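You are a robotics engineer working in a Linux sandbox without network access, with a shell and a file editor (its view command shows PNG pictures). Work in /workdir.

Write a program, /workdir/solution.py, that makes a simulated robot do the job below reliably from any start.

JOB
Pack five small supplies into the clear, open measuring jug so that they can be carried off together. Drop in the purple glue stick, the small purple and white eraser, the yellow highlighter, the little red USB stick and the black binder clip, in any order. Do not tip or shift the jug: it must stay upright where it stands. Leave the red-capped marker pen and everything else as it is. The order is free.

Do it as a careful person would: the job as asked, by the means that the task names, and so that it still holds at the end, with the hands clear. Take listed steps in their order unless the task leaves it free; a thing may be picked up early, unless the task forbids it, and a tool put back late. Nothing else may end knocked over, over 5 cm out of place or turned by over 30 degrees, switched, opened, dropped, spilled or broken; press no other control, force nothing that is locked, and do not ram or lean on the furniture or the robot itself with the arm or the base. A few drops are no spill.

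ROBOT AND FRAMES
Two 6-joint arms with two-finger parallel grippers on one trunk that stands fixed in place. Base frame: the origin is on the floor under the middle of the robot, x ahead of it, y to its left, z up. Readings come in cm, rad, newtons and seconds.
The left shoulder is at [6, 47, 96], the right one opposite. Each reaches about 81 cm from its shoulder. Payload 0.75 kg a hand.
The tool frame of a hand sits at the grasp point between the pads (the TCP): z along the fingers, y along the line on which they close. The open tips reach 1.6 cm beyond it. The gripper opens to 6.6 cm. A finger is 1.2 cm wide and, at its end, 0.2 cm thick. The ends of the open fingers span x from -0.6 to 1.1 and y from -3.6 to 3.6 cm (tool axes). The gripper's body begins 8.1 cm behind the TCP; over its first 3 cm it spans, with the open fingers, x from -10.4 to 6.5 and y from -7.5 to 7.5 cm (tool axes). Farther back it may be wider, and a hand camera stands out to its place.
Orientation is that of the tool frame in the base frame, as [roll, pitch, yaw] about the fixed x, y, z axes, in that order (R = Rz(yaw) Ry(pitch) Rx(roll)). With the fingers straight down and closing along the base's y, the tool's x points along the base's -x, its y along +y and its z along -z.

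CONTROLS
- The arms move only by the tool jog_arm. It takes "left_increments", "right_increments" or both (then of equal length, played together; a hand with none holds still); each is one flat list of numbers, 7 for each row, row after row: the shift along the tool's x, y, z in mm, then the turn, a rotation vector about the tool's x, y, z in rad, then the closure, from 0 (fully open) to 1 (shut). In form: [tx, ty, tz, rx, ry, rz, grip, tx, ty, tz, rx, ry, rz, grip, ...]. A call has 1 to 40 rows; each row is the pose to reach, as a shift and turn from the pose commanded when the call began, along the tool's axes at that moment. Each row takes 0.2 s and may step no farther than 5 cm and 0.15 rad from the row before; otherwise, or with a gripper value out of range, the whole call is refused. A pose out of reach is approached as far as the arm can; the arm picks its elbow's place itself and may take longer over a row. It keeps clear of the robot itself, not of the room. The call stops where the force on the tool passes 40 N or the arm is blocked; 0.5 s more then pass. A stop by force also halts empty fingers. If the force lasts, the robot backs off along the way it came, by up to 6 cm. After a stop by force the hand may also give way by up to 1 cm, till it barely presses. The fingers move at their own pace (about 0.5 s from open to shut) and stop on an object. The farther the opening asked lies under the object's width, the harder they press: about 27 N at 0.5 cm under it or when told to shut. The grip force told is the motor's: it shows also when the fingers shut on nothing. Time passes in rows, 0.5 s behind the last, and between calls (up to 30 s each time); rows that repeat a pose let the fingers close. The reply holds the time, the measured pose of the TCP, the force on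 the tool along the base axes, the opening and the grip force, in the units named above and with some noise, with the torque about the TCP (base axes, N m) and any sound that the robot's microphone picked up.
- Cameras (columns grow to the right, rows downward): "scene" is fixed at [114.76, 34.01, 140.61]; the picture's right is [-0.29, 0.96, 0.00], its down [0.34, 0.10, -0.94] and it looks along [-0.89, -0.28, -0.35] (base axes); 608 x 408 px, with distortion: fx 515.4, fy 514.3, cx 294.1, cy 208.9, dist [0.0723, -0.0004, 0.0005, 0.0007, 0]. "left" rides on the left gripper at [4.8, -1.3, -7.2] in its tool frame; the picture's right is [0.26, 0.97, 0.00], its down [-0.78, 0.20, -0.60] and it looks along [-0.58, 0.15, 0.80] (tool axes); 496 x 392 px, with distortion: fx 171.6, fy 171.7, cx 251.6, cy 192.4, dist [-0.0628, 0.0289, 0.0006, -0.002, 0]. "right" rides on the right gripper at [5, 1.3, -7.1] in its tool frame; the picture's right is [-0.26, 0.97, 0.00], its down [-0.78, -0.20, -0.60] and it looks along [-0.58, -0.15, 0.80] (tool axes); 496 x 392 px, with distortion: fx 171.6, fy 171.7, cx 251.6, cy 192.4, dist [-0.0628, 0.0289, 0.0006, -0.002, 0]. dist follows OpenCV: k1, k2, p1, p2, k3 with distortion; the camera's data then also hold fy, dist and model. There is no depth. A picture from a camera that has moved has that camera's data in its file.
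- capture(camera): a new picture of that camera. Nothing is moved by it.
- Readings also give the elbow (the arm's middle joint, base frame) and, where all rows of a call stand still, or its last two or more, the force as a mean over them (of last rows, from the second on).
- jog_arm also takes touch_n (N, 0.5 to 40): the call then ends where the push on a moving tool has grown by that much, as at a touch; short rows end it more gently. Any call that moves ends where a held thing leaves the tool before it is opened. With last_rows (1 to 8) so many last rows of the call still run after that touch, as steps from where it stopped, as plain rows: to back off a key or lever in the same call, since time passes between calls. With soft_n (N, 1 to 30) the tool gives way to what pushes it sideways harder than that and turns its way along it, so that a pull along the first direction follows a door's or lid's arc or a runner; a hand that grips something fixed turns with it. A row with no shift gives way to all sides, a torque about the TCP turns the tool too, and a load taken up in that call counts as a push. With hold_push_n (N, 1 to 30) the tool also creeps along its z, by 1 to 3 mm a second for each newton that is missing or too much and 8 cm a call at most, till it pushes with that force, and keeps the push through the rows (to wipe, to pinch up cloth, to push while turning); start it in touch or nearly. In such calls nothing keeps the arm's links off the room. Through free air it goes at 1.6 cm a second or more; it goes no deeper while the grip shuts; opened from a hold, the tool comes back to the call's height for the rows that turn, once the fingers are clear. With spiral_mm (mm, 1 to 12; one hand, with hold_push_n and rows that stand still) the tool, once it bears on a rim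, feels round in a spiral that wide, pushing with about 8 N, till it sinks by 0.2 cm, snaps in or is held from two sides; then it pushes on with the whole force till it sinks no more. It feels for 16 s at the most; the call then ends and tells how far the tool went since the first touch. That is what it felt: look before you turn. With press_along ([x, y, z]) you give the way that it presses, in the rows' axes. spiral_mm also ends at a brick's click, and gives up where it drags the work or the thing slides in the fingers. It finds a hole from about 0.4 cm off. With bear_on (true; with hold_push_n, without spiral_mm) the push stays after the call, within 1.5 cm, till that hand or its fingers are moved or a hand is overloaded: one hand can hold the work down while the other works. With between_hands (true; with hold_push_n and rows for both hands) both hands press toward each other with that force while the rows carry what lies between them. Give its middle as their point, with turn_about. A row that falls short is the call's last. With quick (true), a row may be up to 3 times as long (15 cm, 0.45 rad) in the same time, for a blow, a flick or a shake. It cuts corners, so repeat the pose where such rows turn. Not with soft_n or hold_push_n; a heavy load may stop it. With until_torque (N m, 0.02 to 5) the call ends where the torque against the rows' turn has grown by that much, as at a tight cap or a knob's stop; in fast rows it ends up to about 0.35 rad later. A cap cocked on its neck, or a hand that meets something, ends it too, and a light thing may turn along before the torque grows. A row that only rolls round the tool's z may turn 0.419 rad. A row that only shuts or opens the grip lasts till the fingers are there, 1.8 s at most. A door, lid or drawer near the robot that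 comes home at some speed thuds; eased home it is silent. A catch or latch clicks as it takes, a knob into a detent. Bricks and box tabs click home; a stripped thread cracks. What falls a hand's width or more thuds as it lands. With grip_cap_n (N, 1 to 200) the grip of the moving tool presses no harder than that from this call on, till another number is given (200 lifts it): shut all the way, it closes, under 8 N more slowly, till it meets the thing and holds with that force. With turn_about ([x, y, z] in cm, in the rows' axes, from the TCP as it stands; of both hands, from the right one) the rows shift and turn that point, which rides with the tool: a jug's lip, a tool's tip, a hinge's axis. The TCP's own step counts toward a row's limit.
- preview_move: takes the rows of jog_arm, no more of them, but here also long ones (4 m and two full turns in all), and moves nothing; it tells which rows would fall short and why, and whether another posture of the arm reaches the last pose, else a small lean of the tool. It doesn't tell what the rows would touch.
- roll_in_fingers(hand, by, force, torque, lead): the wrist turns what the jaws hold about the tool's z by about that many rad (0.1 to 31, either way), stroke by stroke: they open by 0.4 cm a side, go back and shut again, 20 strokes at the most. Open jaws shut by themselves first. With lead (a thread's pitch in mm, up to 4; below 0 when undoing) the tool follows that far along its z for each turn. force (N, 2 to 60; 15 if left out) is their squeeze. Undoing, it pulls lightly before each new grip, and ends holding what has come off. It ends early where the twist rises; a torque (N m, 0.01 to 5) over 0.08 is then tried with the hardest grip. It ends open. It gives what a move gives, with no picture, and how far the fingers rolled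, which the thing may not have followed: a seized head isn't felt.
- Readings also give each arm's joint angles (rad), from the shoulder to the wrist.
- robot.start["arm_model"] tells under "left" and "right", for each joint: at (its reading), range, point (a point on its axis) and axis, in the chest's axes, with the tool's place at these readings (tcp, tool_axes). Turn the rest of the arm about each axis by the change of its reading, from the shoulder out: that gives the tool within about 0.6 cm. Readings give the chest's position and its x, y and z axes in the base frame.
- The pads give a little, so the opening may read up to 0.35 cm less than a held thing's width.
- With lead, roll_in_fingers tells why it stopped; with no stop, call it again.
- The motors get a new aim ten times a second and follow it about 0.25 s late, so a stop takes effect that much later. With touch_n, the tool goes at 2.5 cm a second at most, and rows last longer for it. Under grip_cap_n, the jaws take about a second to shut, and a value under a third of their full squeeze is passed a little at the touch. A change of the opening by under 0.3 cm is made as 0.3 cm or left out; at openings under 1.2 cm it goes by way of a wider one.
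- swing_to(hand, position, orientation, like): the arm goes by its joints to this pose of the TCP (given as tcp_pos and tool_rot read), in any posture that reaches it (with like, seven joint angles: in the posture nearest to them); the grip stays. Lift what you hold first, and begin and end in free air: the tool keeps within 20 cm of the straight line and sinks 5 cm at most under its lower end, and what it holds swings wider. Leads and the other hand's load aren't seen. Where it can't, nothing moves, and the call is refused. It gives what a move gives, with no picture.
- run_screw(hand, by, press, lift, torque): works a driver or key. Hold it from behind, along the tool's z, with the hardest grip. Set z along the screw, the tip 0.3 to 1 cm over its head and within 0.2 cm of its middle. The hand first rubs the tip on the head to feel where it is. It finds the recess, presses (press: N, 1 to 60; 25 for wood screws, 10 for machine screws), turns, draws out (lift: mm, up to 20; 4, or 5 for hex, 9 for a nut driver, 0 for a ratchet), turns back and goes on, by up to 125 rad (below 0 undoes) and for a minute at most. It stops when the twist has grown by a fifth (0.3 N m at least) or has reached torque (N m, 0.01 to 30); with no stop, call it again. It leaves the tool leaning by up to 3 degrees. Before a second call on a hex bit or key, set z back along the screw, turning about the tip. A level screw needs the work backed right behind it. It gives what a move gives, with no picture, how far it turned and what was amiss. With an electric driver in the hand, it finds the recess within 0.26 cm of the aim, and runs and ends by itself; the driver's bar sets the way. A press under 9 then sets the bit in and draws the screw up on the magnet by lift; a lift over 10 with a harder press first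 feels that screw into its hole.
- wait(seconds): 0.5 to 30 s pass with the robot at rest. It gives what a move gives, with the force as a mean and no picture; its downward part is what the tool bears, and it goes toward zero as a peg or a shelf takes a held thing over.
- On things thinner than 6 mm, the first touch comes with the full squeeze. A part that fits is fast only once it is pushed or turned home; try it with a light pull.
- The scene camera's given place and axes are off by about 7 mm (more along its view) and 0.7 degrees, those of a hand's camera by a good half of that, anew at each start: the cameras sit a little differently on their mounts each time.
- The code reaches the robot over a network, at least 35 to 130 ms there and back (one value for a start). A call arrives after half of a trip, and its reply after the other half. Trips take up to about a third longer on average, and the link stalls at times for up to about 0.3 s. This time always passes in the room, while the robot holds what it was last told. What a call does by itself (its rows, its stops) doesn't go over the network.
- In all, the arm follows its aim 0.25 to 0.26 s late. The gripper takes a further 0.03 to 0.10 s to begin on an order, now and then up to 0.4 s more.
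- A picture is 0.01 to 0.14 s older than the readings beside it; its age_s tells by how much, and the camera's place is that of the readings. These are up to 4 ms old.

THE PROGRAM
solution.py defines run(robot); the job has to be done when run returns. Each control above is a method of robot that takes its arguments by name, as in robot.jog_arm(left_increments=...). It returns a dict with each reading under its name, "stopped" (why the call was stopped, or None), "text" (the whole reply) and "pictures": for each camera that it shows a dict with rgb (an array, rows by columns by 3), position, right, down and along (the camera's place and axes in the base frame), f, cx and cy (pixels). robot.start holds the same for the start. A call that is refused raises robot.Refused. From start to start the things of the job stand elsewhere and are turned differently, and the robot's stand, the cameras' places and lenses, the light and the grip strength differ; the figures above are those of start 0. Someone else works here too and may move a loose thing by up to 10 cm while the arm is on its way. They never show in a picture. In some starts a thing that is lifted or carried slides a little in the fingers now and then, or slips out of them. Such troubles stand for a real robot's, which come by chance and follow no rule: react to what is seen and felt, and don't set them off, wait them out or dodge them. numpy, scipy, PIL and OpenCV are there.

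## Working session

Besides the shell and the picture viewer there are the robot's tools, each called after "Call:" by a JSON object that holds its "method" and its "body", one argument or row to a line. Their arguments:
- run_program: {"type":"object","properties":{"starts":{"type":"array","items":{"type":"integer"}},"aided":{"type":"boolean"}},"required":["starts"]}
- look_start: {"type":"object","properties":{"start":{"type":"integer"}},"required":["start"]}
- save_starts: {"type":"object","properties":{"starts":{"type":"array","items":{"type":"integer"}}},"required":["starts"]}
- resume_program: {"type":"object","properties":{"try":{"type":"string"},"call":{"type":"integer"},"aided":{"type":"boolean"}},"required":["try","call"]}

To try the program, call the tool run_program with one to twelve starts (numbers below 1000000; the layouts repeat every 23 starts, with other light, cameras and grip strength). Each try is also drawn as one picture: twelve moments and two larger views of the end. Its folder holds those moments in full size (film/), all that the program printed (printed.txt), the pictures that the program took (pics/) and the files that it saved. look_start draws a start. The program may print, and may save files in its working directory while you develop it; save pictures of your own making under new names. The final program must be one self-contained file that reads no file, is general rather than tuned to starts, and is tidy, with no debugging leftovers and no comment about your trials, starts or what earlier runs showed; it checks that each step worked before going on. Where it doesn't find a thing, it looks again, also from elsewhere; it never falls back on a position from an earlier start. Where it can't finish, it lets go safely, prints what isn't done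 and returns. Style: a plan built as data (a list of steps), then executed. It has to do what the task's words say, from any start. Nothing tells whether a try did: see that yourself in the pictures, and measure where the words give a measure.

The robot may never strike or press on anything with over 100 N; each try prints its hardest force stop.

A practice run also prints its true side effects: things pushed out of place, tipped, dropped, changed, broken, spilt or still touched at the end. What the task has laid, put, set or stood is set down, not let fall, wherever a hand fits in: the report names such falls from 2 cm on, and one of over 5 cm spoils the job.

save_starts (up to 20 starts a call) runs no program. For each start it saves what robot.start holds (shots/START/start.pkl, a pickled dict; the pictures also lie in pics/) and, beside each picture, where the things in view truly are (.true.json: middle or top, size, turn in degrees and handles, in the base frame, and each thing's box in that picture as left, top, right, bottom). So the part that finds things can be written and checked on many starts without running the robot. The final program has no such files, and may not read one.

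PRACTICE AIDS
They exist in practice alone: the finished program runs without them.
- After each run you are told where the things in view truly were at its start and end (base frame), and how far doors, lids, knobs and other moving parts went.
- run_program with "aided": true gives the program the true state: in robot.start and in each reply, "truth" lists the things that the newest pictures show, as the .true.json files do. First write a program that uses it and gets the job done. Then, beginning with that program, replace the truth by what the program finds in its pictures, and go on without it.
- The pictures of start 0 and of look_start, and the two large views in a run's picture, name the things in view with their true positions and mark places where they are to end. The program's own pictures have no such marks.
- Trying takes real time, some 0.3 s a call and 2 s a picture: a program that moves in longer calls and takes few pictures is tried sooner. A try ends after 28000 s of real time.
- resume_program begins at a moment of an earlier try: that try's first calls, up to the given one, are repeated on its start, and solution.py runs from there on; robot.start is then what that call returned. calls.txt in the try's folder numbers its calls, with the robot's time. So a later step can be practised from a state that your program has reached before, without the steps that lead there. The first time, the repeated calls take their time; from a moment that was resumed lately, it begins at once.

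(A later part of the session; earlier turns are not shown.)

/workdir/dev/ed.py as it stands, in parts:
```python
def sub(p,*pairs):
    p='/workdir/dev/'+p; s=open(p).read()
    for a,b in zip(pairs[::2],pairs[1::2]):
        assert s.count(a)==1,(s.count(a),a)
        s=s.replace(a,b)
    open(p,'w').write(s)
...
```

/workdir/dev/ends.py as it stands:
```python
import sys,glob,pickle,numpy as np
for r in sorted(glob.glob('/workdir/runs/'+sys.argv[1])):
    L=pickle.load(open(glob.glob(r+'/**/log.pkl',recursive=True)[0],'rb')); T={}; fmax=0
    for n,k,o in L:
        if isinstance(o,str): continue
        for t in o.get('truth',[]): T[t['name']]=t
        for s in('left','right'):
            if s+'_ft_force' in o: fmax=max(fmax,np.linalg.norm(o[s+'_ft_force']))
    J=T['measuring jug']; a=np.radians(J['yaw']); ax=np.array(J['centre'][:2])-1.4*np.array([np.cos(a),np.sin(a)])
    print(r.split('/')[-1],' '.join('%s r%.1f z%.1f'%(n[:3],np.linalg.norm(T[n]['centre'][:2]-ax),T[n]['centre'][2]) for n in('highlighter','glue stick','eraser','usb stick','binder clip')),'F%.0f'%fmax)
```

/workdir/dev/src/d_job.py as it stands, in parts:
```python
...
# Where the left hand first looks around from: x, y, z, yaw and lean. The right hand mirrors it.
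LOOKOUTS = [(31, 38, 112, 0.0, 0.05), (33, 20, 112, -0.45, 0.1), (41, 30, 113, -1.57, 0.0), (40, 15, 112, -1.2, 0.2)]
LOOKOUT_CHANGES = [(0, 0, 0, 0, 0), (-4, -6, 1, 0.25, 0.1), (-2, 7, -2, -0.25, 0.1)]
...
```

```bash
cd /workdir/dev; cat src/b1_bench.py src/b2_jug.py src/c_plan.py; cat build.py; cat ed.py sheet.py prints.py
```

```text
# ---------------------------------------------------------------- finding the bench

def find_bench(views):
    """The near left corner of the table top: its edges are bright inside and dark outside."""
    corner = []
    for axis, inward, low, high in ((0, 1, 15.0, 45.0), (1, -1, 35.0, 85.0)):
        places, weights = [], []
        for view in views:
            ends = view.on_level(view.straight_edges())
            run, middle = np.abs(ends[:, 1] - ends[:, 0]), ends.mean(axis=1)
            step = inward * np.eye(3)[axis]
            inside, outside = ([sample(view.grey, view.project(middle + side * depth * step), np.nan)
                                for depth in (1, 3, 6)] for side in (1, -1))
            distance = np.linalg.norm(middle - view.position, axis=1)
            keep = ((run[:, axis] < 0.06 * run[:, 1 - axis]) & (middle[:, axis] > low) & (middle[:, axis] < high)
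                    & (np.min(inside, axis=0) > 1.1 * np.max(outside, axis=0)) & (distance < 65))
            if corner:
                keep &= np.abs(ends[..., 0].min(axis=1) - corner[0] - 9) < 13
            places.extend(middle[keep, axis])
            weights.extend((run[:, 1 - axis] / distance ** 2)[keep])
        if not places:
            return None
        places, weights = np.array(places), np.array(weights)
        agree = np.abs(places - places[:, None]) < 1.0
        corner.append(np.average(places, weights=weights * agree[(agree @ weights).argmax()]))
    return np.array(corner)


# ---------------------------------------------------------------- finding the jug

JUG_HEIGHT = 14.5
# The water in the jug stands between these heights: it rises as things go in.
WATER_LEVELS = (4.6, 5.3)
HANDLE_RADIUS = 9.35


def jug_radius(height):
    return 4.6 + 0.088 * height


def shading(view):
    """The log of the red light, which the jug dims most; nan where the gripper hides it."""
    image = np.log(cv2.GaussianBlur(view.rgb[..., 0].astype(np.float32), (0, 0), 1.0) + 8)
    return np.where(grown(view.free == 0, 2), np.nan, image)


def brightening(view, image, points, outward, faint=0.03):
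    """From -1 to 1, how clearly an edge that is brighter outward runs through each point."""
    pixels = view.project(points)
    normal = 1.5 * unit(view.project(points + 0.2 * outward) - pixels)
    across, along = (sample(image, pixels + step, np.nan) - sample(image, pixels - step, np.nan)
                     for step in (normal, normal[..., ::-1] * [1, -1]))
    return np.nan_to_num(across * np.abs(across) / (across ** 2 + 3 * along ** 2 + faint ** 2))


def jug_evidence(view, bench, places):
    """For each place, how well the foot, the flanks and the water line of a jug there show against the table."""
    feet = np.column_stack([places, np.full(len(places), TABLE_Z)])
    x, y, z = (view.position - feet).T
    image = shading(view)

    def shown(angles, heights):
        outward = heading(np.arctan2(y, x)[:, None] + angles)
        points = feet[:, None] + heights * UP + jug_radius(heights) * outward
        against_table = view.on_level(view.project(points + 0.3 * outward))[..., 0] > bench[0]
        edges = brightening(view, image, points, outward) * against_table
        return edges.mean(axis=1) / (0.35 + 0.65 * against_table.mean(axis=1))

    tangent = np.arccos(np.minimum(jug_radius(z) / np.maximum(np.hypot(x, y), 0.1), 1))[:, None]
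    ring = np.linspace(-np.pi, np.pi, 24, endpoint=False)
    sides, heights = combinations((-1, 1), np.linspace(0.7, 10, 9)).T
    foot, flanks = shown(ring[np.abs(ring) < 1.4], 0.0), shown(sides * tangent, heights[:, None])
    water = np.max([shown(ring, level) for level in WATER_LEVELS], axis=0)
    return 0.25 * foot + 0.35 * flanks + 0.4 * water


def find_jug(views, bench, middle, spread):
    """The place of the jug's axis within spread of the middle, and the evidence of each view for it."""
    for span, step in ((spread, 0.5), ((0.6, 0.6), 0.1)):
        places = middle + combinations(*(np.arange(-half, half + 0.01, step) for half in span))
        evidence = np.array([jug_evidence(view, bench, places) for view in views])
        best = np.sum(np.maximum(evidence, 0) ** 2, axis=0).argmax()
        middle = places[best]
    return middle, evidence[:, best]


def find_handle(views, jug):
    """Each direction in which the jug's handle may stand: an upright strip, darker than its sides."""
    angles = np.radians(np.arange(0.0, 360, 6))
    bar = on_table(jug) + HANDLE_RADIUS * heading(angles)[:, None] + np.linspace(3, 10, 15)[:, None] * UP
    shifts = np.linspace(-0.6, 0.6, 9)[:, None, None, None]
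    votes = {view.camera: np.zeros(len(angles)) for view in views}
    for view in views:
        across, image = unit(np.cross(bar - view.position, UP)), shading(view)
        sides = [np.max([brightening(view, image, bar + (shifts + side * half) * across, side * across).mean(axis=-1)
                         for half in (0.6, 0.8, 1.0)], axis=0) for side in (-1, 1)]
        off_flank = np.abs(np.abs(dot(across[:, 0], heading(angles))) * HANDLE_RADIUS - jug_radius(3)) > 1.1
        votes[view.camera] += off_flank * np.clip(np.min(sides, axis=0).max(axis=0), 0, 0.45) ** 2
    total = np.sum(np.sqrt(list(votes.values())), axis=0)
    return angles[total >= 0.87 * total.max()]


def jug_outline(view, jug, height=JUG_HEIGHT, margin=0.0):
    rings = [np.column_stack([jug + (jug_radius(z) + margin) * COMPASS, np.full(len(COMPASS), TABLE_Z + z)])
             for z in (0, height)]
    return view.outline(np.vstack(rings))


# ---------------------------------------------------------------- planning moves

# The back of the bench, which the hands keep out of: opposite corners, from the bench's near left corner.
TALL_EQUIPMENT = {
    "post": ((27.0, -83.5, 0.0), (34.0, -78.5, 70.0)),
    "cabinet": ((31.5, -160.0, 0.0), (70.0, -78.5, 70.0)),
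    "stamp and control box": ((44.0, -78.5, 0.0), (70.0, -26.0, 20.0)),
}
FLAT_EQUIPMENT = {
    "pen tray": ((27.5, -78.5, -5.0), (44.0, -58.0, 1.8)),
    "pen cases": ((29.8, -55.5, -5.0), (44.0, -38.5, 2.5)),
    "ink pad": ((28.5, -16.0, -5.0), (43.5, -4.0, 1.6)),
}
TRAVEL_ROOM = 2.5
# How far from the table's edge a load is kept, so that it would not fall to the floor.
EDGE_ROOM = 7.0
# How far the hands keep from obstacles, and how far they may brush into flat ones:
# as a rule, and then for things that prove harder and harder to get at.
Caution = namedtuple("Caution", "margin brush", defaults=[0.0])
CAUTIONS = [Caution(1.0), Caution(0.8), Caution(0.6), Caution(0.45, 0.3), Caution(0.45, 0.9), Caution(0.3, 1.5),
            Caution(0.15, 2.5)]
HOVER = 16.0

Grasp = namedtuple("Grasp", "arm thing pose opening")


class World:
    """What is known of the bench and of the things on it."""

    def __init__(self):
        self.bench = None
        self.jug = None
        self.handles = []
        self.things = {}
        self.packed = []
        self.caution = CAUTIONS[0]

    def boxes(self):
        """The obstacles but for the jug's wall: name, origin, yaw, two corners and an extra margin."""
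        margin, brush = self.caution
        yield "table", self.bench, 0.0, (-50, -200, -20), (100, 50, 0), 0.0
        for name, (low, high) in {**TALL_EQUIPMENT, **FLAT_EQUIPMENT}.items():
            yield name, self.bench, 0.0, low, high, margin - brush * (name in FLAT_EQUIPMENT)
        for angle in self.handles:
            yield "handle", self.jug, angle, (5.7, -1.1, 2.0), (10.1, 1.1, 13.2), margin
            yield "spout", self.jug, angle, (-7.3, -1.5, 11.5), (-5.7, 1.5, JUG_HEIGHT), margin
        for name, (form, xy, yaw) in self.things.items():
            yield name, xy, yaw, *whole_box(form), 0.8 * margin if form.shape == "upright" else -brush

    def room(self, poses, shape, ignore=()):
        """At each pose, how far the points of the shape keep from all obstacles and their margins."""
        points = carried(poses, shape)
        height = points[..., 2] - TABLE_Z
        off_wall = np.linalg.norm(points[..., :2] - self.jug, axis=-1) - jug_radius(np.minimum(height, JUG_HEIGHT))
        least = np.hypot(off_wall + 0.1, np.maximum(height - JUG_HEIGHT, 0)).min(axis=-1) - self.caution.margin
        for name, origin, yaw, low, high, margin in self.boxes():
            if name not in ignore:
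                local = (points - on_table(origin)) @ turn(yaw * UP)
                gaps = np.maximum(low - local, local - high)
                distance = np.linalg.norm(np.maximum(gaps, 0), axis=-1) + np.minimum(gaps.max(axis=-1), 0)
                least = np.minimum(least, distance.min(axis=-1) - margin)
        return least - 0.1

    def edge_lack(self, poses):
        return np.maximum(self.bench[0] + EDGE_ROOM - poses[..., 0], 0)

    def edge_risk(self, path, load):
        return 0.01 * np.sum(self.edge_lack(path) ** 2) if len(load) else 0.0


def plan_route(world, arm, goal):
    """The roomiest of a few ways to the goal: straight, over the top, or by the free strip of the bench."""
    shape = arm.shape

    def legs(pose):
        rise = TABLE_Z + JUG_HEIGHT + 4.5 - carried(pose, shape)[:, 2].min()
        high = shifted(pose, max(rise, 0) * UP)
        return [], [high], [high, shifted(high, [world.bench[0] + 10 - high[0], 0, 1.5])]

    start, options = arm.pose, []
    for first, last in itertools.product(legs(start), legs(goal)):
        path = arm.within_reach(paced([start, *first, *last[::-1], goal], 2.0))
        room = np.minimum(world.room(path, shape), arm.slack(path)[1] + TRAVEL_ROOM)
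        risk = np.sum(np.maximum(TRAVEL_ROOM - room, 0) ** 3) + world.edge_risk(path, arm.load)
        if room.min() > min(0.3, room[0] - 0.1):
            options.append((risk + 0.02 * len(path), path))
        if risk < 0.1:
            break
    if not options:
        raise Setback(f"the {arm.side} hand has no free way")
    return min(options, key=lambda option: option[0])[1]


def plan_retreat(world, arm):
    """The safest way into free air: straight up, up and away from the table's edge, or back along the fingers."""
    distances = np.arange(1.0, 20)
    poses = np.tile(arm.pose, (len(distances), 1))
    upward = shifted(poses, distances[:, None] * UP)
    inward = shifted(upward, np.outer(np.minimum(distances - 1, world.edge_lack(arm.pose)), [1, 0, 0]))
    options = []
    for path in (arm.within_reach(upward), arm.within_reach(inward), arm.within_reach(poses, distances)):
        room = world.room(path, arm.shape, ("table",))
        free = (room > TRAVEL_ROOM) & (distances >= 6)
        count = free.argmax() + 1 if free.any() else len(path)
        risk = np.sum(np.maximum(1.5 - room[:count], 0) ** 2) + world.edge_risk(path[:6], arm.load)
        options.append((risk, path[:count]))
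    return min(options, key=lambda option: option[0])[1]


def plan_drop(world, arm, load, width):
    """The pose at which to let go of a load, low in the jug's mouth and end first, and how awkward it is."""
    deepest = min(3.0 + 6.0 * len(world.packed), JUG_HEIGHT - 2.5)
    swing, lean, height = combinations(np.radians([0, -15, 15]), np.radians(np.arange(15, 66, 5)),
                                       np.arange(deepest, JUG_HEIGHT + 1)).T
    poses = leaning(np.zeros((len(lean), 3)), arm.bearing(world.jug) + swing, lean)
    points = carried(poses, load)
    middle, bottom = points.mean(axis=1), points[..., 2].min(axis=1)
    low = points[..., 2:] < bottom[:, None, None] + 1.8
    poses[:, :2] = world.jug - (0.65 * middle + 0.35 * (points * low).sum(axis=1) / low.sum(axis=1))[:, :2]
    poses[:, 2] = TABLE_Z + height - bottom
    breadth = np.linalg.norm((points - middle[:, None])[..., :2], axis=-1).max(axis=1)
    above = shifted(poses, (JUG_HEIGHT + 1 - height)[:, None] * UP)
    usable = np.flatnonzero((arm.slack(poses)[1] > 0) & (arm.slack(above)[1] > -1) & (breadth < 5.6))
    if len(usable):
        room = world.room(poses[usable], np.vstack([gripper_points(width + 1.4), load]))
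        cost = (0.12 * height + 0.7 * np.abs(swing) + 0.5 * lean + 0.6 * np.maximum(breadth - 3.3, 0) ** 2)[usable]
        cost = np.where(room > 0.2, cost + 2 * np.maximum(1.1 - room, 0), np.inf)
        if np.isfinite(cost.min()):
            return poses[usable[cost.argmin()]], cost.min()
    return None, np.inf


def load_of(thing, pose):
    """The thing's box in the frame of a tool that has closed on it at this pose, which turns it square."""
    rotation, pivot = orientation(pose), carried(pose, TIP[None])
    closing = rotation[:, 1]
    if thing.form.shape == "upright":
        pivot = on_table(thing.xy, colour_level(thing.form))
        thing = thing._replace(yaw=np.arctan2(-closing[0], closing[1]))
    across = heading(thing.yaw + np.pi / 2)
    axis = np.cross(across * np.sign(across @ closing), closing)
    box = from_thing(thing, box_edges(*whole_box(thing.form)))
    load = ((box - pivot) @ turn(unit(axis) * np.arcsin(np.linalg.norm(axis))).T + pivot - pose[:3]) @ rotation
    return load - [0, load[:, 1].mean(), 0]


def approach(grasp, distances):
    return grasp.arm.within_reach(np.tile(grasp.pose, (len(distances), 1)), np.array(distances, dtype=float))


def possible_grasps(arm, thing):
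    """The grasps of a thing that are in the arm's reach, each with how awkward it is."""
    form = thing.form
    if form.shape == "upright":
        yaws, skews, rolls = range(0, 360, 15), [0], range(-20, 21, 10)
        pitches, best_pitch = range(-20, 71, 10), 0.5
    else:
        yaws, skews, rolls = [0, 180], range(-36, 37, 12), range(-21, 22, 7)
        pitches, best_pitch = range(-40, 41, 10), -0.3 if form.length + form.tail > 8 else 0.0
    *angles, grip, play = combinations(yaws, skews, rolls, pitches, form.grips, [2.8, 1.5]).T
    yaw, skew, roll, pitch = np.radians(angles)
    opening = np.minimum(form.width + play + 2 * np.abs(skew), OPEN_WIDTH)
    rotation = Rotation.from_euler("xyz", np.column_stack([roll, -pitch, thing.yaw + yaw + skew])).as_matrix()
    rotation = rotation @ FINGERS_DOWN
    target = from_thing(thing, np.outer(grip, [1, 0, 0]) + colour_level(form) * UP)
    tip_height = opening / 2 * np.abs(np.sin(roll)) + 0.5 * np.abs(np.sin(pitch))
    beyond = 1.8 if form.shape == "upright" else ((form.height / 2 - tip_height) / -rotation[:, 2, 2])[:, None]
    poses = arm.unwound(as_pose(target + beyond * rotation[..., 2] - rotation @ TIP, rotation))
    slack, wrist_roll = arm.slack(poses)[1], np.abs(poses[:, 5] - arm.bearing(poses))
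    cost = (1.3 * np.abs(pitch - best_pitch) + 5 * np.abs(roll) + 4 * np.abs(skew) + 0.8 * (play < 2)
            + 0.6 * np.abs(grip - form.grips[0]) / (form.length + form.tail) + 0.1 * wrist_roll
            + 0.2 * np.maximum(1 - slack, 0) + 0.01 * np.linalg.norm(target - arm.shoulder, axis=1))
    holds = tip_height + form.width / 2 * np.abs(np.sin(roll)) < form.ledge
    return [(cost[k], Grasp(arm, thing, poses[k], opening[k])) for k in np.flatnonzero(holds & (slack > 0))]


def plan_grasp(world, arms, thing, failed):
    """The easiest grasp that has room and from which the thing can go into the jug, unlike those that failed."""
    def repeats(grasp):
        return sum(old.arm is grasp.arm and np.linalg.norm((old.pose - grasp.pose) * [1, 1, 1, 5, 5, 5]) < 2.5
                   for old in failed)

    options = [(cost + 1.5 * repeats(grasp), grasp) for arm in arms for cost, grasp in possible_grasps(arm, thing)]
    best, least, give_up, ignore = None, np.inf, np.inf, ("table", thing.form.name)
    for cost, grasp in sorted(options, key=lambda option: option[0]):
        if cost > give_up:
            break
        shape = gripper_points(grasp.opening)
        room = world.room(grasp.pose, shape, ignore)
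        if room < 0.1 or cost + 1.5 * max(1.5 - room, 0) ** 2 > give_up:
            continue
        path = approach(grasp, np.linspace(0, HOVER, 9))
        room = world.room(path, shape, ignore).min()
        if room < 0.1 or grasp.arm.slack(path)[1].min() < -0.5:
            continue
        cost += 1.5 * max(1.5 - room, 0) ** 2
        drop_cost = plan_drop(world, grasp.arm, load_of(thing, grasp.pose), thing.form.width)[1]
        if cost + drop_cost < least:
            best, least, give_up = grasp, cost + drop_cost, cost + max(drop_cost - 2.0, 0.3)
    return best


def viewpoints(world, arm, xy, lean, beyond):
    """Poses with room from which the fingers point beyond a place; with a load, beside it and over the bench."""
    found, aside = [], 7.0 * arm.outward if len(arm.load) else 0.0
    for yaw in arm.bearing(xy) - arm.outward * np.radians([0, 20, 40, -25, 70]):
        aim = leaning(on_table(xy) + beyond * heading(yaw) + aside * heading(yaw + np.pi / 2), yaw, lean)
        poses = arm.within_reach(np.tile(aim, (8, 1)), np.linspace(24, 38, 8))
        found.extend(poses[(world.room(poses, arm.shape) > TRAVEL_ROOM) & (arm.slack(poses)[1] > -0.1)][:1])
    return sorted(found, key=lambda pose: world.edge_risk(pose, arm.load))


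import glob,sys,re
s=''.join(open(f).read() for f in sorted(glob.glob('/workdir/dev/src/*.py')))
if 'final' in sys.argv: s=re.sub(r'^ *log\(.*\n','',s,flags=re.M)
else: s+=open('/workdir/dev/recorder.py').read()
for f in sys.argv[1:]:
    if f.endswith('.py'): s+=open(f).read()
compile(s,'solution.py','exec'); open('/workdir/solution.py','w').write(s); print(len(s.split('\n')),'lines')
def sub(p,*pairs):
    p='/workdir/dev/'+p; s=open(p).read()
    for a,b in zip(pairs[::2],pairs[1::2]):
        assert s.count(a)==1,(s.count(a),a)
        s=s.replace(a,b)
    open(p,'w').write(s)
def between(p,a,b,new):
    p='/workdir/dev/'+p; s=open(p).read(); i=s.index(a); j=s.index(b,i) if b else len(s)
    open(p,'w').write(s[:i]+new+s[j:])
import sys,glob,cv2,numpy as np
ims=[]
for r in sorted(glob.glob('/workdir/runs/'+sys.argv[1])):
    f=cv2.imread(sorted(glob.glob(r+'/film/*'))[-1]); cv2.putText(f,r.split('_')[-1],(5,25),0,0.9,(0,255,255),2); ims.append(f)
ims+=[ims[0]*0]*(-len(ims)%3)
cv2.imwrite('/workdir/pics/z.png',np.vstack([np.hstack(ims[i:i+3]) for i in range(0,len(ims),3)]))
import sys,glob,re
for f in sorted(sum((glob.glob('/workdir/runs/%s/log.txt'%a) for a in sys.argv[1:]),[])):
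    o=[]
    for l in open(f):
        if 'PRINT' in l and 'slipped' not in l and 'All five' not in l or 'STOP' in l and 'left the tool' not in l:
            o.append(l.split()[0]+' '+re.sub(r'\bthe ','',l.split(None,3)[3].strip())[:62])
    print(f.split('/')[3],'; '.join(o))
```

```bash
cd /workdir/dev; python - <<'E'
from ed import *
sub('src/d_job.py','''LOOKOUTS = [(31, 38, 112, 0.0, 0.05), (33, 20, 112, -0.45, 0.1), (41, 30, 113, -1.57, 0.0), (40, 15, 112, -1.2, 0.2)]''','''LOOKOUTS = [(31, 38, 112, 0.0, 0.05), (39, 44, 112, -0.3, 0.15), (33, 20, 112, -0.45, 0.1),
            (41, 30, 113, -1.57, 0.0), (40, 15, 112, -1.2, 0.2)]''')
E
python build.py; cat src/b3_things.py
```

```text
1483 lines
# ---------------------------------------------------------------- finding the small things

# One way in which a thing can rest, and how likely that is. Length, width and height are those of its
# coloured part, and the plain tail goes on from one end of the length. Band and grips are distances along
# the length from the middle of the coloured part: to a thin band of the same colour on the tail, and to where
# the fingers may close across the width, with their tips no higher over the table than the ledge.
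Form = namedtuple("Form", "name colour shape length width height tail band grips ledge odds")
FORMS = [
    Form("glue stick", "purple", "upright", 2.4, 2.4, 3.6, 6.1, None, [0.0], 7.0, 1.0),
    Form("glue stick", "purple", "round", 3.7, 2.4, 2.4, 6.1, 6.2, [3.0, 1.0, 5.0, -0.6, 6.6], 1.7, 0.8),
    Form("eraser", "purple", "block", 3.6, 2.2, 1.2, 2.5, None, [0.8, -0.6, 2.4], 0.95, 1.0),
    Form("eraser", "purple", "block", 3.6, 1.2, 2.2, 2.5, None, [0.8, -0.6, 2.4], 1.5, 0.7),
    Form("highlighter", "yellow", "round", 11.2, 1.6, 1.6, 0.9, None, [0.4, -1.8, 2.6], 1.25, 1.0),
    Form("USB stick", "red", "round", 4.4, 1.9, 0.9, 1.4, None, [0.3, -1.0, 1.2], 0.75, 1.0),
    Form("USB stick", "red", "round", 4.4, 0.9, 1.9, 1.4, None, [0.3, -1.0, 1.2], 1.2, 0.7),
    Form("marker pen", "red", "round", 4.3, 1.8, 1.8, 9.0, 11.0, [], 0.0, 1.0),
    Form("binder clip", "black", "round", 2.0, 3.2, 1.7, 3.3, None, [-0.3], 0.95, 1.0),
    Form("binder clip", "black", "block", 1.6, 1.4, 3.2, 3.5, None, [-0.3], 1.5, 0.6),
]
# A thing on the table: the place of its coloured part, and the direction of its tail.
Thing = namedtuple("Thing", "form xy yaw")
# A patch read as a thing: how well it shows, how it counts against other readings, and how it counts for the place.
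Sighting = namedtuple("Sighting", "thing patch quality vote weight")
COLOUR_LIMITS = {"purple": 0.14, "yellow": 0.14, "red": 0.25, "black": 0.42}
JUG_COLOUR_LIMITS = {"purple": 0.09, "yellow": 0.09, "red": 0.15, "black": 0.58}
# How wide a pale line or a gleam may be that runs through a patch, in steps of 0.3 cm.
COLOUR_GAPS = {"purple": 1, "yellow": 2, "red": 1, "black": 0}


def colour_level(form):
    return form.height / 2 + (form.tail if form.shape == "upright" else 0.0)


def from_thing(thing, points):
    return on_table(thing.xy) + points @ turn(thing.yaw * UP).T


def coloured_part(form):
    """Points that span the coloured part, in the thing's own axes."""
    if form.shape == "block":
        points = combinations((-1, 1), (-1, 1), (-1, 1))
    else:
        points = np.array([[end, a, b] for end in (-1, 1) for a, b in COMPASS[::2]])
        points = np.roll(points, 2 if form.shape == "upright" else int(form.width > form.length), axis=1)
    return points * [form.length / 2, form.width / 2, form.height / 2] + colour_level(form) * UP


def showing_part(thing, eye):
    """The points of the coloured part, but for those that a solid tail hides from the eye."""
    form, points = thing.form, coloured_part(thing.form)
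    if form.shape == "upright" or form.colour == "black" or form.tail < 2:
        return points
    ahead = points + 0.05 * unit((eye - on_table(thing.xy)) @ turn(thing.yaw * UP) - points)
    section = (ahead[:, 1:] - [0, form.height / 2]) / [form.width / 2, form.height / 2]
    return points[(points[:, 0] < 0) | (np.linalg.norm(section, 2 if form.shape == "round" else np.inf, axis=1) > 1)]


def whole_box(form):
    """Two opposite corners of the whole thing, in its own axes."""
    low = np.array([-form.length / 2, -form.width / 2, 0.0])
    high = np.array([form.length / 2, form.width / 2, form.height])
    high[2 if form.shape == "upright" else 0] += form.tail
    return low, high


def colour_strength(view, colour, bench):
    """How strongly each pixel has the colour, with the table top taken as white."""
    rgb = cv2.GaussianBlur(view.rgb.astype(np.float32), (0, 0), 0.8)
    table = on_table(bench) + combinations(np.arange(1, 26), np.arange(-110, 0, 2), [0])
    pixels = view.project(table[view.sees(table)]).astype(int)
    white = np.median(rgb[pixels[:, 1], pixels[:, 0]] if len(pixels) > 10 else rgb[view.free > 0], axis=0) + 1
    red, green, blue = np.moveaxis(rgb / white, -1, 0)
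    value = np.max([red, green, blue], axis=0)
    if colour == "black":
        size = int(9 * view.focal[0] / max(view.position[2] - TABLE_Z, 8)) | 1
        around = cv2.morphologyEx(value.astype(np.float32), cv2.MORPH_CLOSE, np.ones((size, size)))
        return (around - value - np.maximum(blue - green, 0)) / (around + 0.02) * view.free
    excess = {"red": red - np.maximum(green, blue) - np.abs(green - blue),
              "yellow": np.minimum(red, green) - blue,
              "purple": np.minimum(2 * (red - green), blue - green)}[colour]
    return excess / (value + 0.12) * view.free


def blobs(mask):
    """The connected parts of a mask that are more than specks, the largest first."""
    _, labels, stats, _ = cv2.connectedComponentsWithStats(mask.astype(np.uint8))
    areas = stats[1:, cv2.CC_STAT_AREA]
    return [labels == k + 1 for k in np.argsort(-areas) if areas[k] >= 20]


def patches(view, strength, colour):
    """For each patch of the colour, its rim pixels; a black one is also cut darker, to part it from shadows."""
    grain = max(1, round(0.15 * view.focal[0] / max(view.position[2] - TABLE_Z, 8)))

    def solid(mask):
        return grown(~grown(~mask, grain), grain) if colour == "black" else mask

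    coloured = solid(strength > COLOUR_LIMITS[colour])
    for blob in blobs(grown(coloured, COLOUR_GAPS[colour] * grain)):
        patch = blob & coloured
        share = patch * strength / np.percentile(strength[patch], 80)
        cuts = [share > 0.5]
        if colour == "black":
            cuts += [cut for level in (0.7, 0.85) for cut in blobs(solid(share > level))[:1]]
        yield [cv2.convexHull(cv2.findNonZero(cut.astype(np.uint8)))[:, 0].astype(float)
               for cut in cuts if cut.sum() >= max(20, 0.4 * patch.sum())]


def fit_form(view, rim, guess, firmness):
    """Lay a thing's outline onto a patch, keeping to its yaw so firmly. Returns the thing and how well it fits."""
    spans = rim @ COMPASS.T
    seen = spans.max(axis=0) + 0.6
    at_border = sample(grown(view.free == 0, 2).astype(np.uint8), rim, 1.0) > 0.5
    hidden = at_border[spans.argmax(axis=0)]
    form, start, anchor = guess.form, np.append(guess.xy, guess.yaw), np.array([0.1, 0.1, firmness])
    points, middle = showing_part(guess, view.position), on_table(guess.xy, colour_level(form))
    ball = view.project(middle + 0.5 * np.eye(3)) - view.project(middle - 0.5 * np.eye(3))
    scale = np.linalg.norm(ball @ COMPASS.T, axis=0)

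    def misses(place):
        miss = (view.project(from_thing(Thing(form, place[:2], place[2]), points)) @ COMPASS.T).max(axis=0) - seen
        return np.append(np.where(hidden, np.minimum(miss, 0), miss) / scale, anchor * (place - start))

    best = least_squares(misses, start, method="lm", max_nfev=60)
    misfit = np.sqrt(np.sum(best.fun[:-3] ** 2) / max(np.sum(~hidden), 1))
    return Thing(form, best.x[:2], best.x[2]), (1 - hidden.mean()) ** 2 / (1 + (misfit / 0.28) ** 2) ** 2


def clarity(value, half):
    """From 0 to 1, how clearly a value is more than the one that counts as half."""
    return value ** 3 / (value ** 3 + half ** 3)


def flanks(view, image, thing, near, far):
    """How clearly two edges run side by side from near to far along a thing's axis; nan if hidden."""
    stations = np.linspace(near, far, 9)
    middle = from_thing(thing, combinations(stations, [0], [thing.form.height / 2]))
    across = heading(thing.yaw + np.pi / 2)
    middle = middle[view.sees(middle + 1.5 * across) & view.sees(middle - 1.5 * across)]
    if len(middle) < 4:
        return np.nan
    halves = np.arange(min(0.4, thing.form.width / 4), thing.form.width / 2 + 0.7, 0.1)[:, None, None]
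    return min(np.abs(brightening(view, image, middle + side * halves * across, across, 0.07).mean(axis=1)).max()
               for side in (-1, 1))


def tail_match(view, image, strength, thing):
    """Up to 1, how clearly the tail shows where it should with nothing more at either end; up to 2 by its band."""
    form = thing.form
    end, tail = form.length / 2, form.tail
    if form.shape == "upright" or tail < 1:
        return 0.7
    if form.band:
        points = from_thing(thing, combinations(form.band + np.linspace(-1.2, 1.8, 16), (-0.5, 0, 0.5), [form.height]))
        if view.sees(points).all():
            profile = sample(strength, view.project(points - 0.4 * UP)).reshape(-1, 3).max(axis=1)
            peak = profile.max() - max(profile[:4].min(), profile[-4:].min(), -0.05)
            return 0.1 + 1.9 * clarity(max(peak, 0), 0.7 * COLOUR_LIMITS[form.colour])
    strips = [(end + 0.3 * tail, end + min(0.9 * tail, 6)), (end + tail + 1.0, end + tail + 3.2), (-end - 1, -end - 3)]
    shown = clarity(np.array([flanks(view, image, thing, *strip) for strip in strips]), 0.4)
    on_tail, beyond, before = np.nan_to_num(shown, nan=0.35)
    return (0.15 + 0.85 * on_tail) * (1 - 0.9 * beyond) * (1 - 0.9 * before)


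def find_wire(view, image, rim, form):
    """From 0 to 1, how clearly a clip's wire handles and nothing else stand out from a patch, and their direction."""
    middle = view.on_level(np.array(cv2.minAreaRect(rim.astype(np.float32))[0]), colour_level(form))
    yaws = np.radians(np.arange(0.0, 360, 4))
    across = heading(yaws + np.pi / 2) if form.width > form.height else UP
    stations, legs = np.linspace(1.9, 3.9, 9)[:, None, None], np.array([-0.5, 0.5])[:, None, None, None]
    pixels = view.project(middle + stations * heading(yaws) + legs * across)
    body = grown(fill_hull(np.zeros_like(view.free), rim), 2)
    image = np.where(body, np.nan, image)
    normal = 1.5 * unit(pixels[:, -1:] - pixels[:, :1])[..., ::-1] * [1, -1]
    levels = np.array([sample(image, pixels + step * normal, np.nan) for step in np.arange(-2, 2.1, 0.5)])
    ridge = np.abs(2 * levels[2:-2] - levels[4:] - levels[:-4]).max(axis=0)
    shown = np.nansum(ridge / (ridge + 0.15), axis=(0, 1)) / np.maximum(np.isfinite(ridge).sum(axis=(0, 1)), 8)
    near = np.abs(wrap(yaws - yaws[shown.argmax()])) < 0.8
    yaw = np.angle(np.maximum(shown - 0.8 * shown.max(), 0)[near] @ np.exp(1j * yaws[near]))
    return 0.02 + clarity(shown.max() - np.percentile(shown[~near], 85), 0.2), yaw


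def read_patch(view, image, strength, rim, form, bench):
    """The sighting of a form in a patch, or None if the patch is far off, off the bench or of no such size."""
    flat = view.on_level(rim, colour_level(form))
    depth, across = (flat.mean(axis=0)[:2] - bench) * [1, -1]
    distance = np.linalg.norm(flat.mean(axis=0) - view.position)
    on_bench = across > 0 and (0 if form.colour == "black" else -4) < depth < BENCH_DEPTH
    if distance > 48 or not on_bench or not 1.2 < np.hypot(*np.ptp(flat[:, :2], axis=0)) < 20:
        return None
    xy, (a, b), angle = cv2.minAreaRect(flat[:, :2].astype(np.float32))
    if form.colour == "black":
        tail, yaw = find_wire(view, image, rim, form)
        thing, fit = fit_form(view, rim, Thing(form, xy, yaw), 6.0)
    else:
        ways = [fit_form(view, rim, Thing(form, xy, np.radians(angle + 90 * (b > a) + way)), 0.1) for way in (0, 180)]
        ways = [(thing, fit, tail_match(view, image, strength, thing)) for thing, fit in ways]
        thing, fit, tail = max(ways, key=lambda way: way[1] * way[2])
    fit *= form.odds
    quality = fit * np.interp(tail, [0, 1], [0.15 if form.colour == "black" else 0.5, 1])
    return Sighting(thing, None, quality, fit * tail, fit * tail / distance ** 2)


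def sightings(view, forms, bench, jug):
    """Every way to read a patch of the picture as one of the forms, on the table outside the jug."""
    behind_jug, image = jug_outline(view, jug).astype(np.uint8), shading(view)
    for colour in sorted({form.colour for form in forms}):
        strength = colour_strength(view, colour, bench)
        for number, rims in enumerate(patches(view, strength, colour)):
            rims = [rim for rim in rims if sample(behind_jug, rim).mean() < 0.6]
            for form in (form for form in forms if form.colour == colour):
                readings = [read_patch(view, image, strength, rim, form, bench) for rim in rims]
                best = max(filter(None, readings), key=lambda one: one.quality, default=None)
                if best and best.quality > 0.05:
                    yield best._replace(patch=(view, colour, number))


def apart(thing, other):
    return np.linalg.norm(thing.xy - other.xy)


def in_place(thing, known):
    return thing.form.name in known and apart(known[thing.form.name], thing) < 2.5


def shows_at(view, thing, bench):
    """Whether the thing's colour fills much of its outline, as far as that is in sight."""
    outline = view.outline(from_thing(thing, coloured_part(thing.form))) & (view.free > 0)
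    coloured = colour_strength(view, thing.form.colour, bench) > COLOUR_LIMITS[thing.form.colour]
    return np.sum(coloured & outline) >= 0.4 * outline.sum()


def shows_in_jug(view, name, bench, jug):
    colour = next(form.colour for form in FORMS if form.name == name)
    coloured = colour_strength(view, colour, bench) > JUG_COLOUR_LIMITS[colour]
    log("  in jug", name, np.sum(coloured & jug_outline(view, jug, JUG_HEIGHT - 3)))
    return np.sum(coloured & jug_outline(view, jug, JUG_HEIGHT - 3)) > 15


def merged(members):
    """The mean of some sightings of one thing, and their best quality."""
    weights = np.array([one.weight for one in members])
    ways = np.exp(1j * np.array([one.thing.yaw for one in members]))
    axis = np.sqrt(weights @ ways ** 2)
    yaw = np.angle(axis if (weights @ ways / axis).real > 0 else -axis)
    xy = np.average([one.thing.xy for one in members], axis=0, weights=weights)
    return Thing(members[0].thing.form, xy, yaw), max(one.quality for one in members)


def identify(seen, known, packed):
    """The things that together explain the sightings best, each with its quality."""
    def support(members):
        thing, name = members[0].thing, members[0].thing.form.name
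        odds = 0.3 if name in packed else 1.0
        if name in known:
            odds = np.interp(apart(known[name], thing), [2, 3, 12, 20], [2.5, 0.5, 0.5, 0.15])
        return odds * sum(one.vote for one in members)

    def group(one, among):
        return [other for other in among if other.thing.form == one.thing.form and apart(other.thing, one.thing) < 2]

    def share_out(names):
        """Each name in turn takes the best group of the sightings that are left; a patch or a place counts once."""
        groups, left = {}, seen
        for name in names:
            groups[name] = max((group(one, left) for one in left if one.thing.form.name == name),
                               key=support, default=[])
            left = [one for one in left if not any(one.patch == taken.patch or apart(one.thing, taken.thing) < 1.2
                                                   for taken in groups[name])]
        return {name: members for name, members in groups.items() if members}

    found = {}
    for colour in COLOUR_LIMITS:
        ways = map(share_out, itertools.permutations(sorted({form.name for form in FORMS if form.colour == colour})))
        best = max(ways, key=lambda groups: sum(np.log1p(8 * support(members)) for members in groups.values()))
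        found.update((name, merged(members)) for name, members in best.items())
    return found
```

Call:
{"method": "run_program", "body": {
  "starts": [58,126,16,81],
  "aided": true
}}

```text
start 58: the program ran to its end; ended at 272 s after 180 calls; force stops 0; side effects: none; picture: runs/021_start58/film.png
truly, at the start (base frame, cm): glue stick middle [60.1, 8.9, 89.8], turned -151.0 degrees; measuring jug middle [43.4, 2.0, 92.2], turned -102.0 degrees; eraser middle [42.0, 24.2, 85.6], turned -134.0 degrees; highlighter middle [55.1, -16.6, 85.8], turned -4.0 degrees; usb stick middle [38.7, -17.2, 85.4], turned 78.0 degrees; binder clip middle [44.3, -16.2, 85.8], turned 152.0 degrees; marker pen middle [49.0, 32.0, 85.9], turned 0.0 degrees
truly, at the end (base frame, cm): glue stick middle [44.7, 3.1, 89.1], turned -144.0 degrees; measuring jug middle [43.4, 1.9, 92.2], turned -102.0 degrees; eraser middle [42.8, 0.8, 89.3], turned 163.0 degrees; highlighter middle [42.9, 4.1, 89.9], turned -110.0 degrees; usb stick middle [43.6, 4.1, 91.5], turned -114.0 degrees; binder clip middle [43.9, 0.4, 90.7], turned -70.0 degrees; marker pen middle [49.0, 32.0, 85.9], turned 0.0 degrees
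truly, parts that move: pen case lid turns from 0 (shut) to 100 (open) degrees: -0 at the start, -0 to -0 on the way, -0 at the end; pen button slides from 0 (shut) to 5 (open) mm: -0 at the start, -0 to -0 on the way, -0 at the end; pen case lid turns from 0 (shut) to 100 (open) degrees: -0 at the start, -0 to -0 on the way, -0 at the end; pen case lid turns from 0 (shut) to 100 (open) degrees: -0 at the start, -0 to -0 on the way, -0 at the end; main switch turns from 0 (shut) to 90 (open) degrees: 90 at the start, 90 to 90 on the way, 90 at the end
All five supplies are in the jug.
setbacks 0 cpu 21

start 126: the program ran to its end; ended at 305 s after 188 calls; force stops 0; side effects: none; picture: runs/021_start126/film.png
truly, at the start (base frame, cm): glue stick middle [59.0, 19.9, 89.8], turned 39.0 degrees; measuring jug middle [51.6, -3.6, 92.2], turned -178.0 degrees; eraser middle [45.5, 7.4, 85.6], turned 173.0 degrees; highlighter middle [57.0, -17.4, 85.8], turned 114.0 degrees; usb stick middle [39.8, -14.7, 85.4], turned 118.0 degrees; binder clip middle [49.7, -34.9, 85.8], turned -141.0 degrees; marker pen middle [49.0, 22.0, 85.9], turned 0.0 degrees
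truly, at the end (base frame, cm): glue stick middle [51.8, -4.2, 91.5], turned -12.0 degrees; measuring jug middle [51.6, -3.6, 92.2], turned -178.0 degrees; eraser middle [56.1, -5.6, 88.5], turned 25.0 degrees; highlighter middle [53.1, -3.2, 90.0], turned 45.0 degrees; usb stick middle [54.1, -5.4, 91.6], turned 70.0 degrees; marker pen middle [49.0, 22.0, 85.9], turned 0.0 degrees
truly, parts that move: pen case lid turns from 0 (shut) to 100 (open) degrees: -0 at the start, -0 to -0 on the way, -0 at the end; pen case lid turns from 0 (shut) to 100 (open) degrees: -0 at the start, -0 to -0 on the way, -0 at the end; pen case lid turns from 0 (shut) to 100 (open) degrees: -0 at the start, -0 to -0 on the way, -0 at the end; pen button slides from 0 (shut) to 5 (open) mm: -0 at the start, -0 to -0 on the way, -0 at the end; emergency stop slides from 0 (shut) to 8 (open) mm: 0 at the start, 0 to 0 on the way, 0 at the end; main switch turns from 0 (shut) to 90 (open) degrees: 90 at the start, 90 to 90 on the way, 90 at the end
All five supplies are in the jug.
setbacks 1 cpu 24

start 16: the program ran to its end; ended at 262 s after 175 calls; force stops 0; side effects: none; picture: runs/021_start16/film.png
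truly, at the start (base frame, cm): glue stick middle [49.6, 11.7, 89.8], turned -70.0 degrees; measuring jug middle [29.6, 1.4, 92.2], turned 88.0 degrees; eraser middle [39.4, 17.8, 85.6], turned 65.0 degrees; highlighter middle [46.6, -24.4, 85.8], turned -71.0 degrees; usb stick middle [43.1, -13.3, 85.4], turned -81.0 degrees; binder clip middle [28.3, -36.8, 85.8], turned -22.0 degrees; marker pen middle [39.0, 27.0, 85.9], turned 0.0 degrees; ink pad middle [61.0, 48.0, 85.8], turned -90.0 degrees; blank ballpoint pen middle [59.9, -17.4, 86.2], turned -90.0 degrees; blank ballpoint pen middle [59.9, -14.6, 86.2], turned 90.0 degrees; blank ballpoint pen middle [59.9, -11.4, 86.2], turned -90.0 degrees; blank ballpoint pen middle [59.9, -8.6, 86.2], turned 90.0 degrees; pen tray middle [60.5, -10.0, 85.5], turned -90.0 degrees
truly, at the end (base frame, cm): glue stick middle [28.5, -1.8, 89.6], turned -83.0 degrees; measuring jug middle [29.6, 1.4, 92.2], turned 88.0 degrees; highlighter middle [30.7, 0.0, 90.1], turned -100.0 degrees; binder clip middle [27.5, 0.6, 90.4], turned -65.0 degrees; marker pen middle [39.0, 27.0, 85.9], turned 0.0 degrees; ink pad middle [61.0, 48.0, 85.8], turned -90.0 degrees; index card middle [58.0, 30.0, 85.1], turned -86.0 degrees
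truly, parts that move: pen case lid turns from 0 (shut) to 100 (open) degrees: -0 at the start, -0 to -0 on the way, -0 at the end; pen case lid turns from 0 (shut) to 100 (open) degrees: -0 at the start, -0 to -0 on the way, -0 at the end; pen case lid turns from 0 (shut) to 100 (open) degrees: -0 at the start, -0 to -0 on the way, -0 at the end; emergency stop slides from 0 (shut) to 8 (open) mm: 0 at the start, 0 to 0 on the way, 0 at the end; pen button slides from 0 (shut) to 5 (open) mm: -0 at the start, -0 to -0 on the way, -0 at the end; main switch turns from 0 (shut) to 90 (open) degrees: 90 at the start, 90 to 90 on the way, 90 at the end
All five supplies are in the jug.
setbacks 0 cpu 23

start 81: the program ran to its end; ended at 281 s after 177 calls; force stops 0; side effects: none; picture: runs/021_start81/film.png
truly, at the start (base frame, cm): glue stick middle [60.1, 8.9, 89.8], turned -151.0 degrees; measuring jug middle [43.4, 2.0, 92.2], turned -102.0 degrees; eraser middle [42.0, 24.2, 85.6], turned -134.0 degrees; highlighter middle [55.1, -16.6, 85.8], turned -4.0 degrees; usb stick middle [38.7, -17.2, 85.4], turned 78.0 degrees; binder clip middle [44.3, -16.2, 85.8], turned 152.0 degrees; marker pen middle [49.0, 32.0, 85.9], turned 0.0 degrees
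truly, at the end (base frame, cm): glue stick middle [44.0, 2.4, 91.3], turned -103.0 degrees; measuring jug middle [43.4, 1.9, 92.2], turned -102.0 degrees; highlighter middle [43.9, 3.8, 89.7], turned -100.0 degrees; marker pen middle [49.0, 32.0, 85.9], turned 0.0 degrees
truly, parts that move: pen case lid turns from 0 (shut) to 100 (open) degrees: -0 at the start, -0 to -0 on the way, -0 at the end; pen case lid turns from 0 (shut) to 100 (open) degrees: -0 at the start, -0 to -0 on the way, -0 at the end; pen case lid turns from 0 (shut) to 100 (open) degrees: -0 at the start, -0 to -0 on the way, -0 at the end; main switch turns from 0 (shut) to 90 (open) degrees: 90 at the start, 90 to 90 on the way, 90 at the end
All five supplies are in the jug.
setbacks 0 cpu 21
```

```bash
cd /workdir/dev; python prints.py '021*'; python ends.py '021*'; python sheet.py '021*'
```

```text
021_start126 39 close_in: highlighter is not where it was
021_start16 
021_start58 
021_start81 
021_start126 hig r0.4 z90.0 glu r1.4 z91.5 era r3.7 z88.5 usb r2.2 z91.6 bin r2.6 z87.9 F29
021_start16 hig r1.1 z90.1 glu r2.1 z89.6 era r1.6 z86.0 usb r2.9 z87.0 bin r2.1 z90.4 F26
021_start58 hig r1.1 z89.9 glu r1.0 z89.1 era r2.6 z89.3 usb r0.8 z91.5 bin r2.9 z90.7 F26
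021_start81 hig r0.6 z89.7 glu r0.9 z91.3 era r0.5 z86.0 usb r2.7 z87.9 bin r3.7 z87.9 F26
```

View /workdir/pics/z.png

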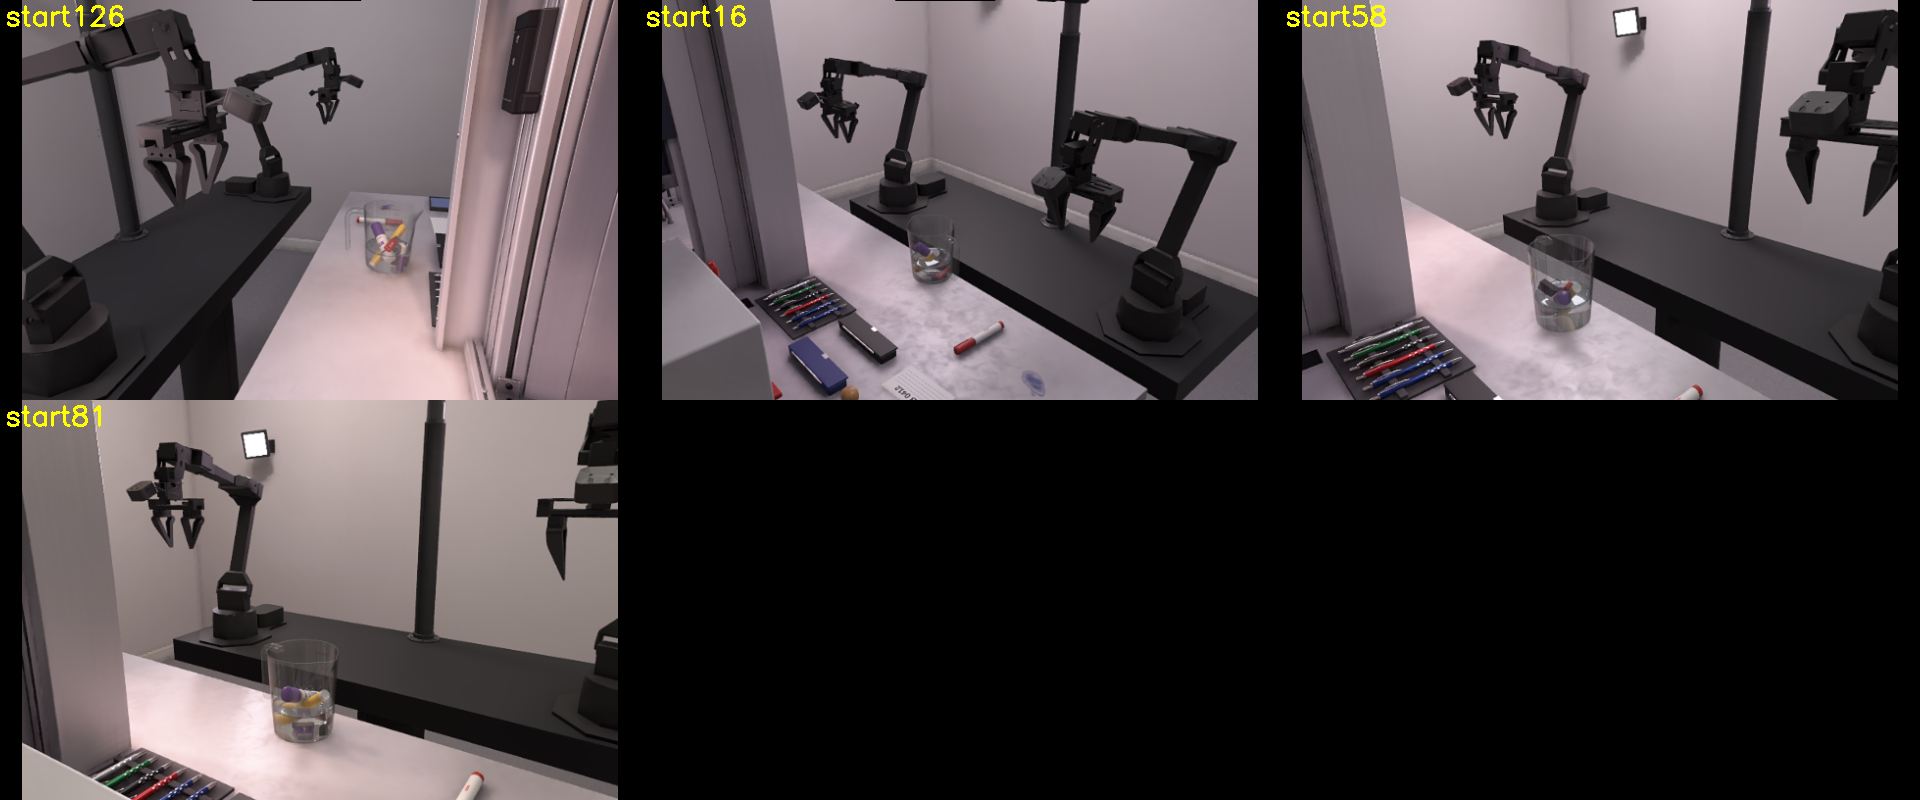

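```bash
cd /workdir/dev; python build.py final; awk 'length>120' /workdir/solution.py | wc -l; grep -n "log(" /workdir/solution.py; grep -n "truth\|open(\|pickle" /workdir/solution.py; python -m pyflakes /workdir/solution.py 2>&1 | head; ls /workdir/runs | sed 's/.*start//' | sort -n | uniq | tr '\n' ' '; cp /workdir/solution.py /tmp/final_022.py; cp -r src /tmp/src_022; md5sum /workdir/solution.py
```

```text
1429 lines
0
517:    image = np.log(cv2.GaussianBlur(view.rgb[..., 0].astype(np.float32), (0, 0), 1.0) + 8)
python3.13: No module named pyflakes
0 1 2 3 4 5 6 7 8 9 10 11 12 13 14 15 16 17 18 19 20 21 22 23 24 25 26 27 28 29 30 31 32 33 34 35 36 37 38 39 40 41 42 43 44 45 46 47 48 49 50 51 52 53 54 55 56 57 58 59 60 61 62 64 66 67 69 70 71 72 73 74 76 77 78 79 80 81 85 92 93 94 95 96 97 98 99 100 101 102 103 125 126 0dddb7e22997269d4557ec54f452a715  /workdir/solution.py
```

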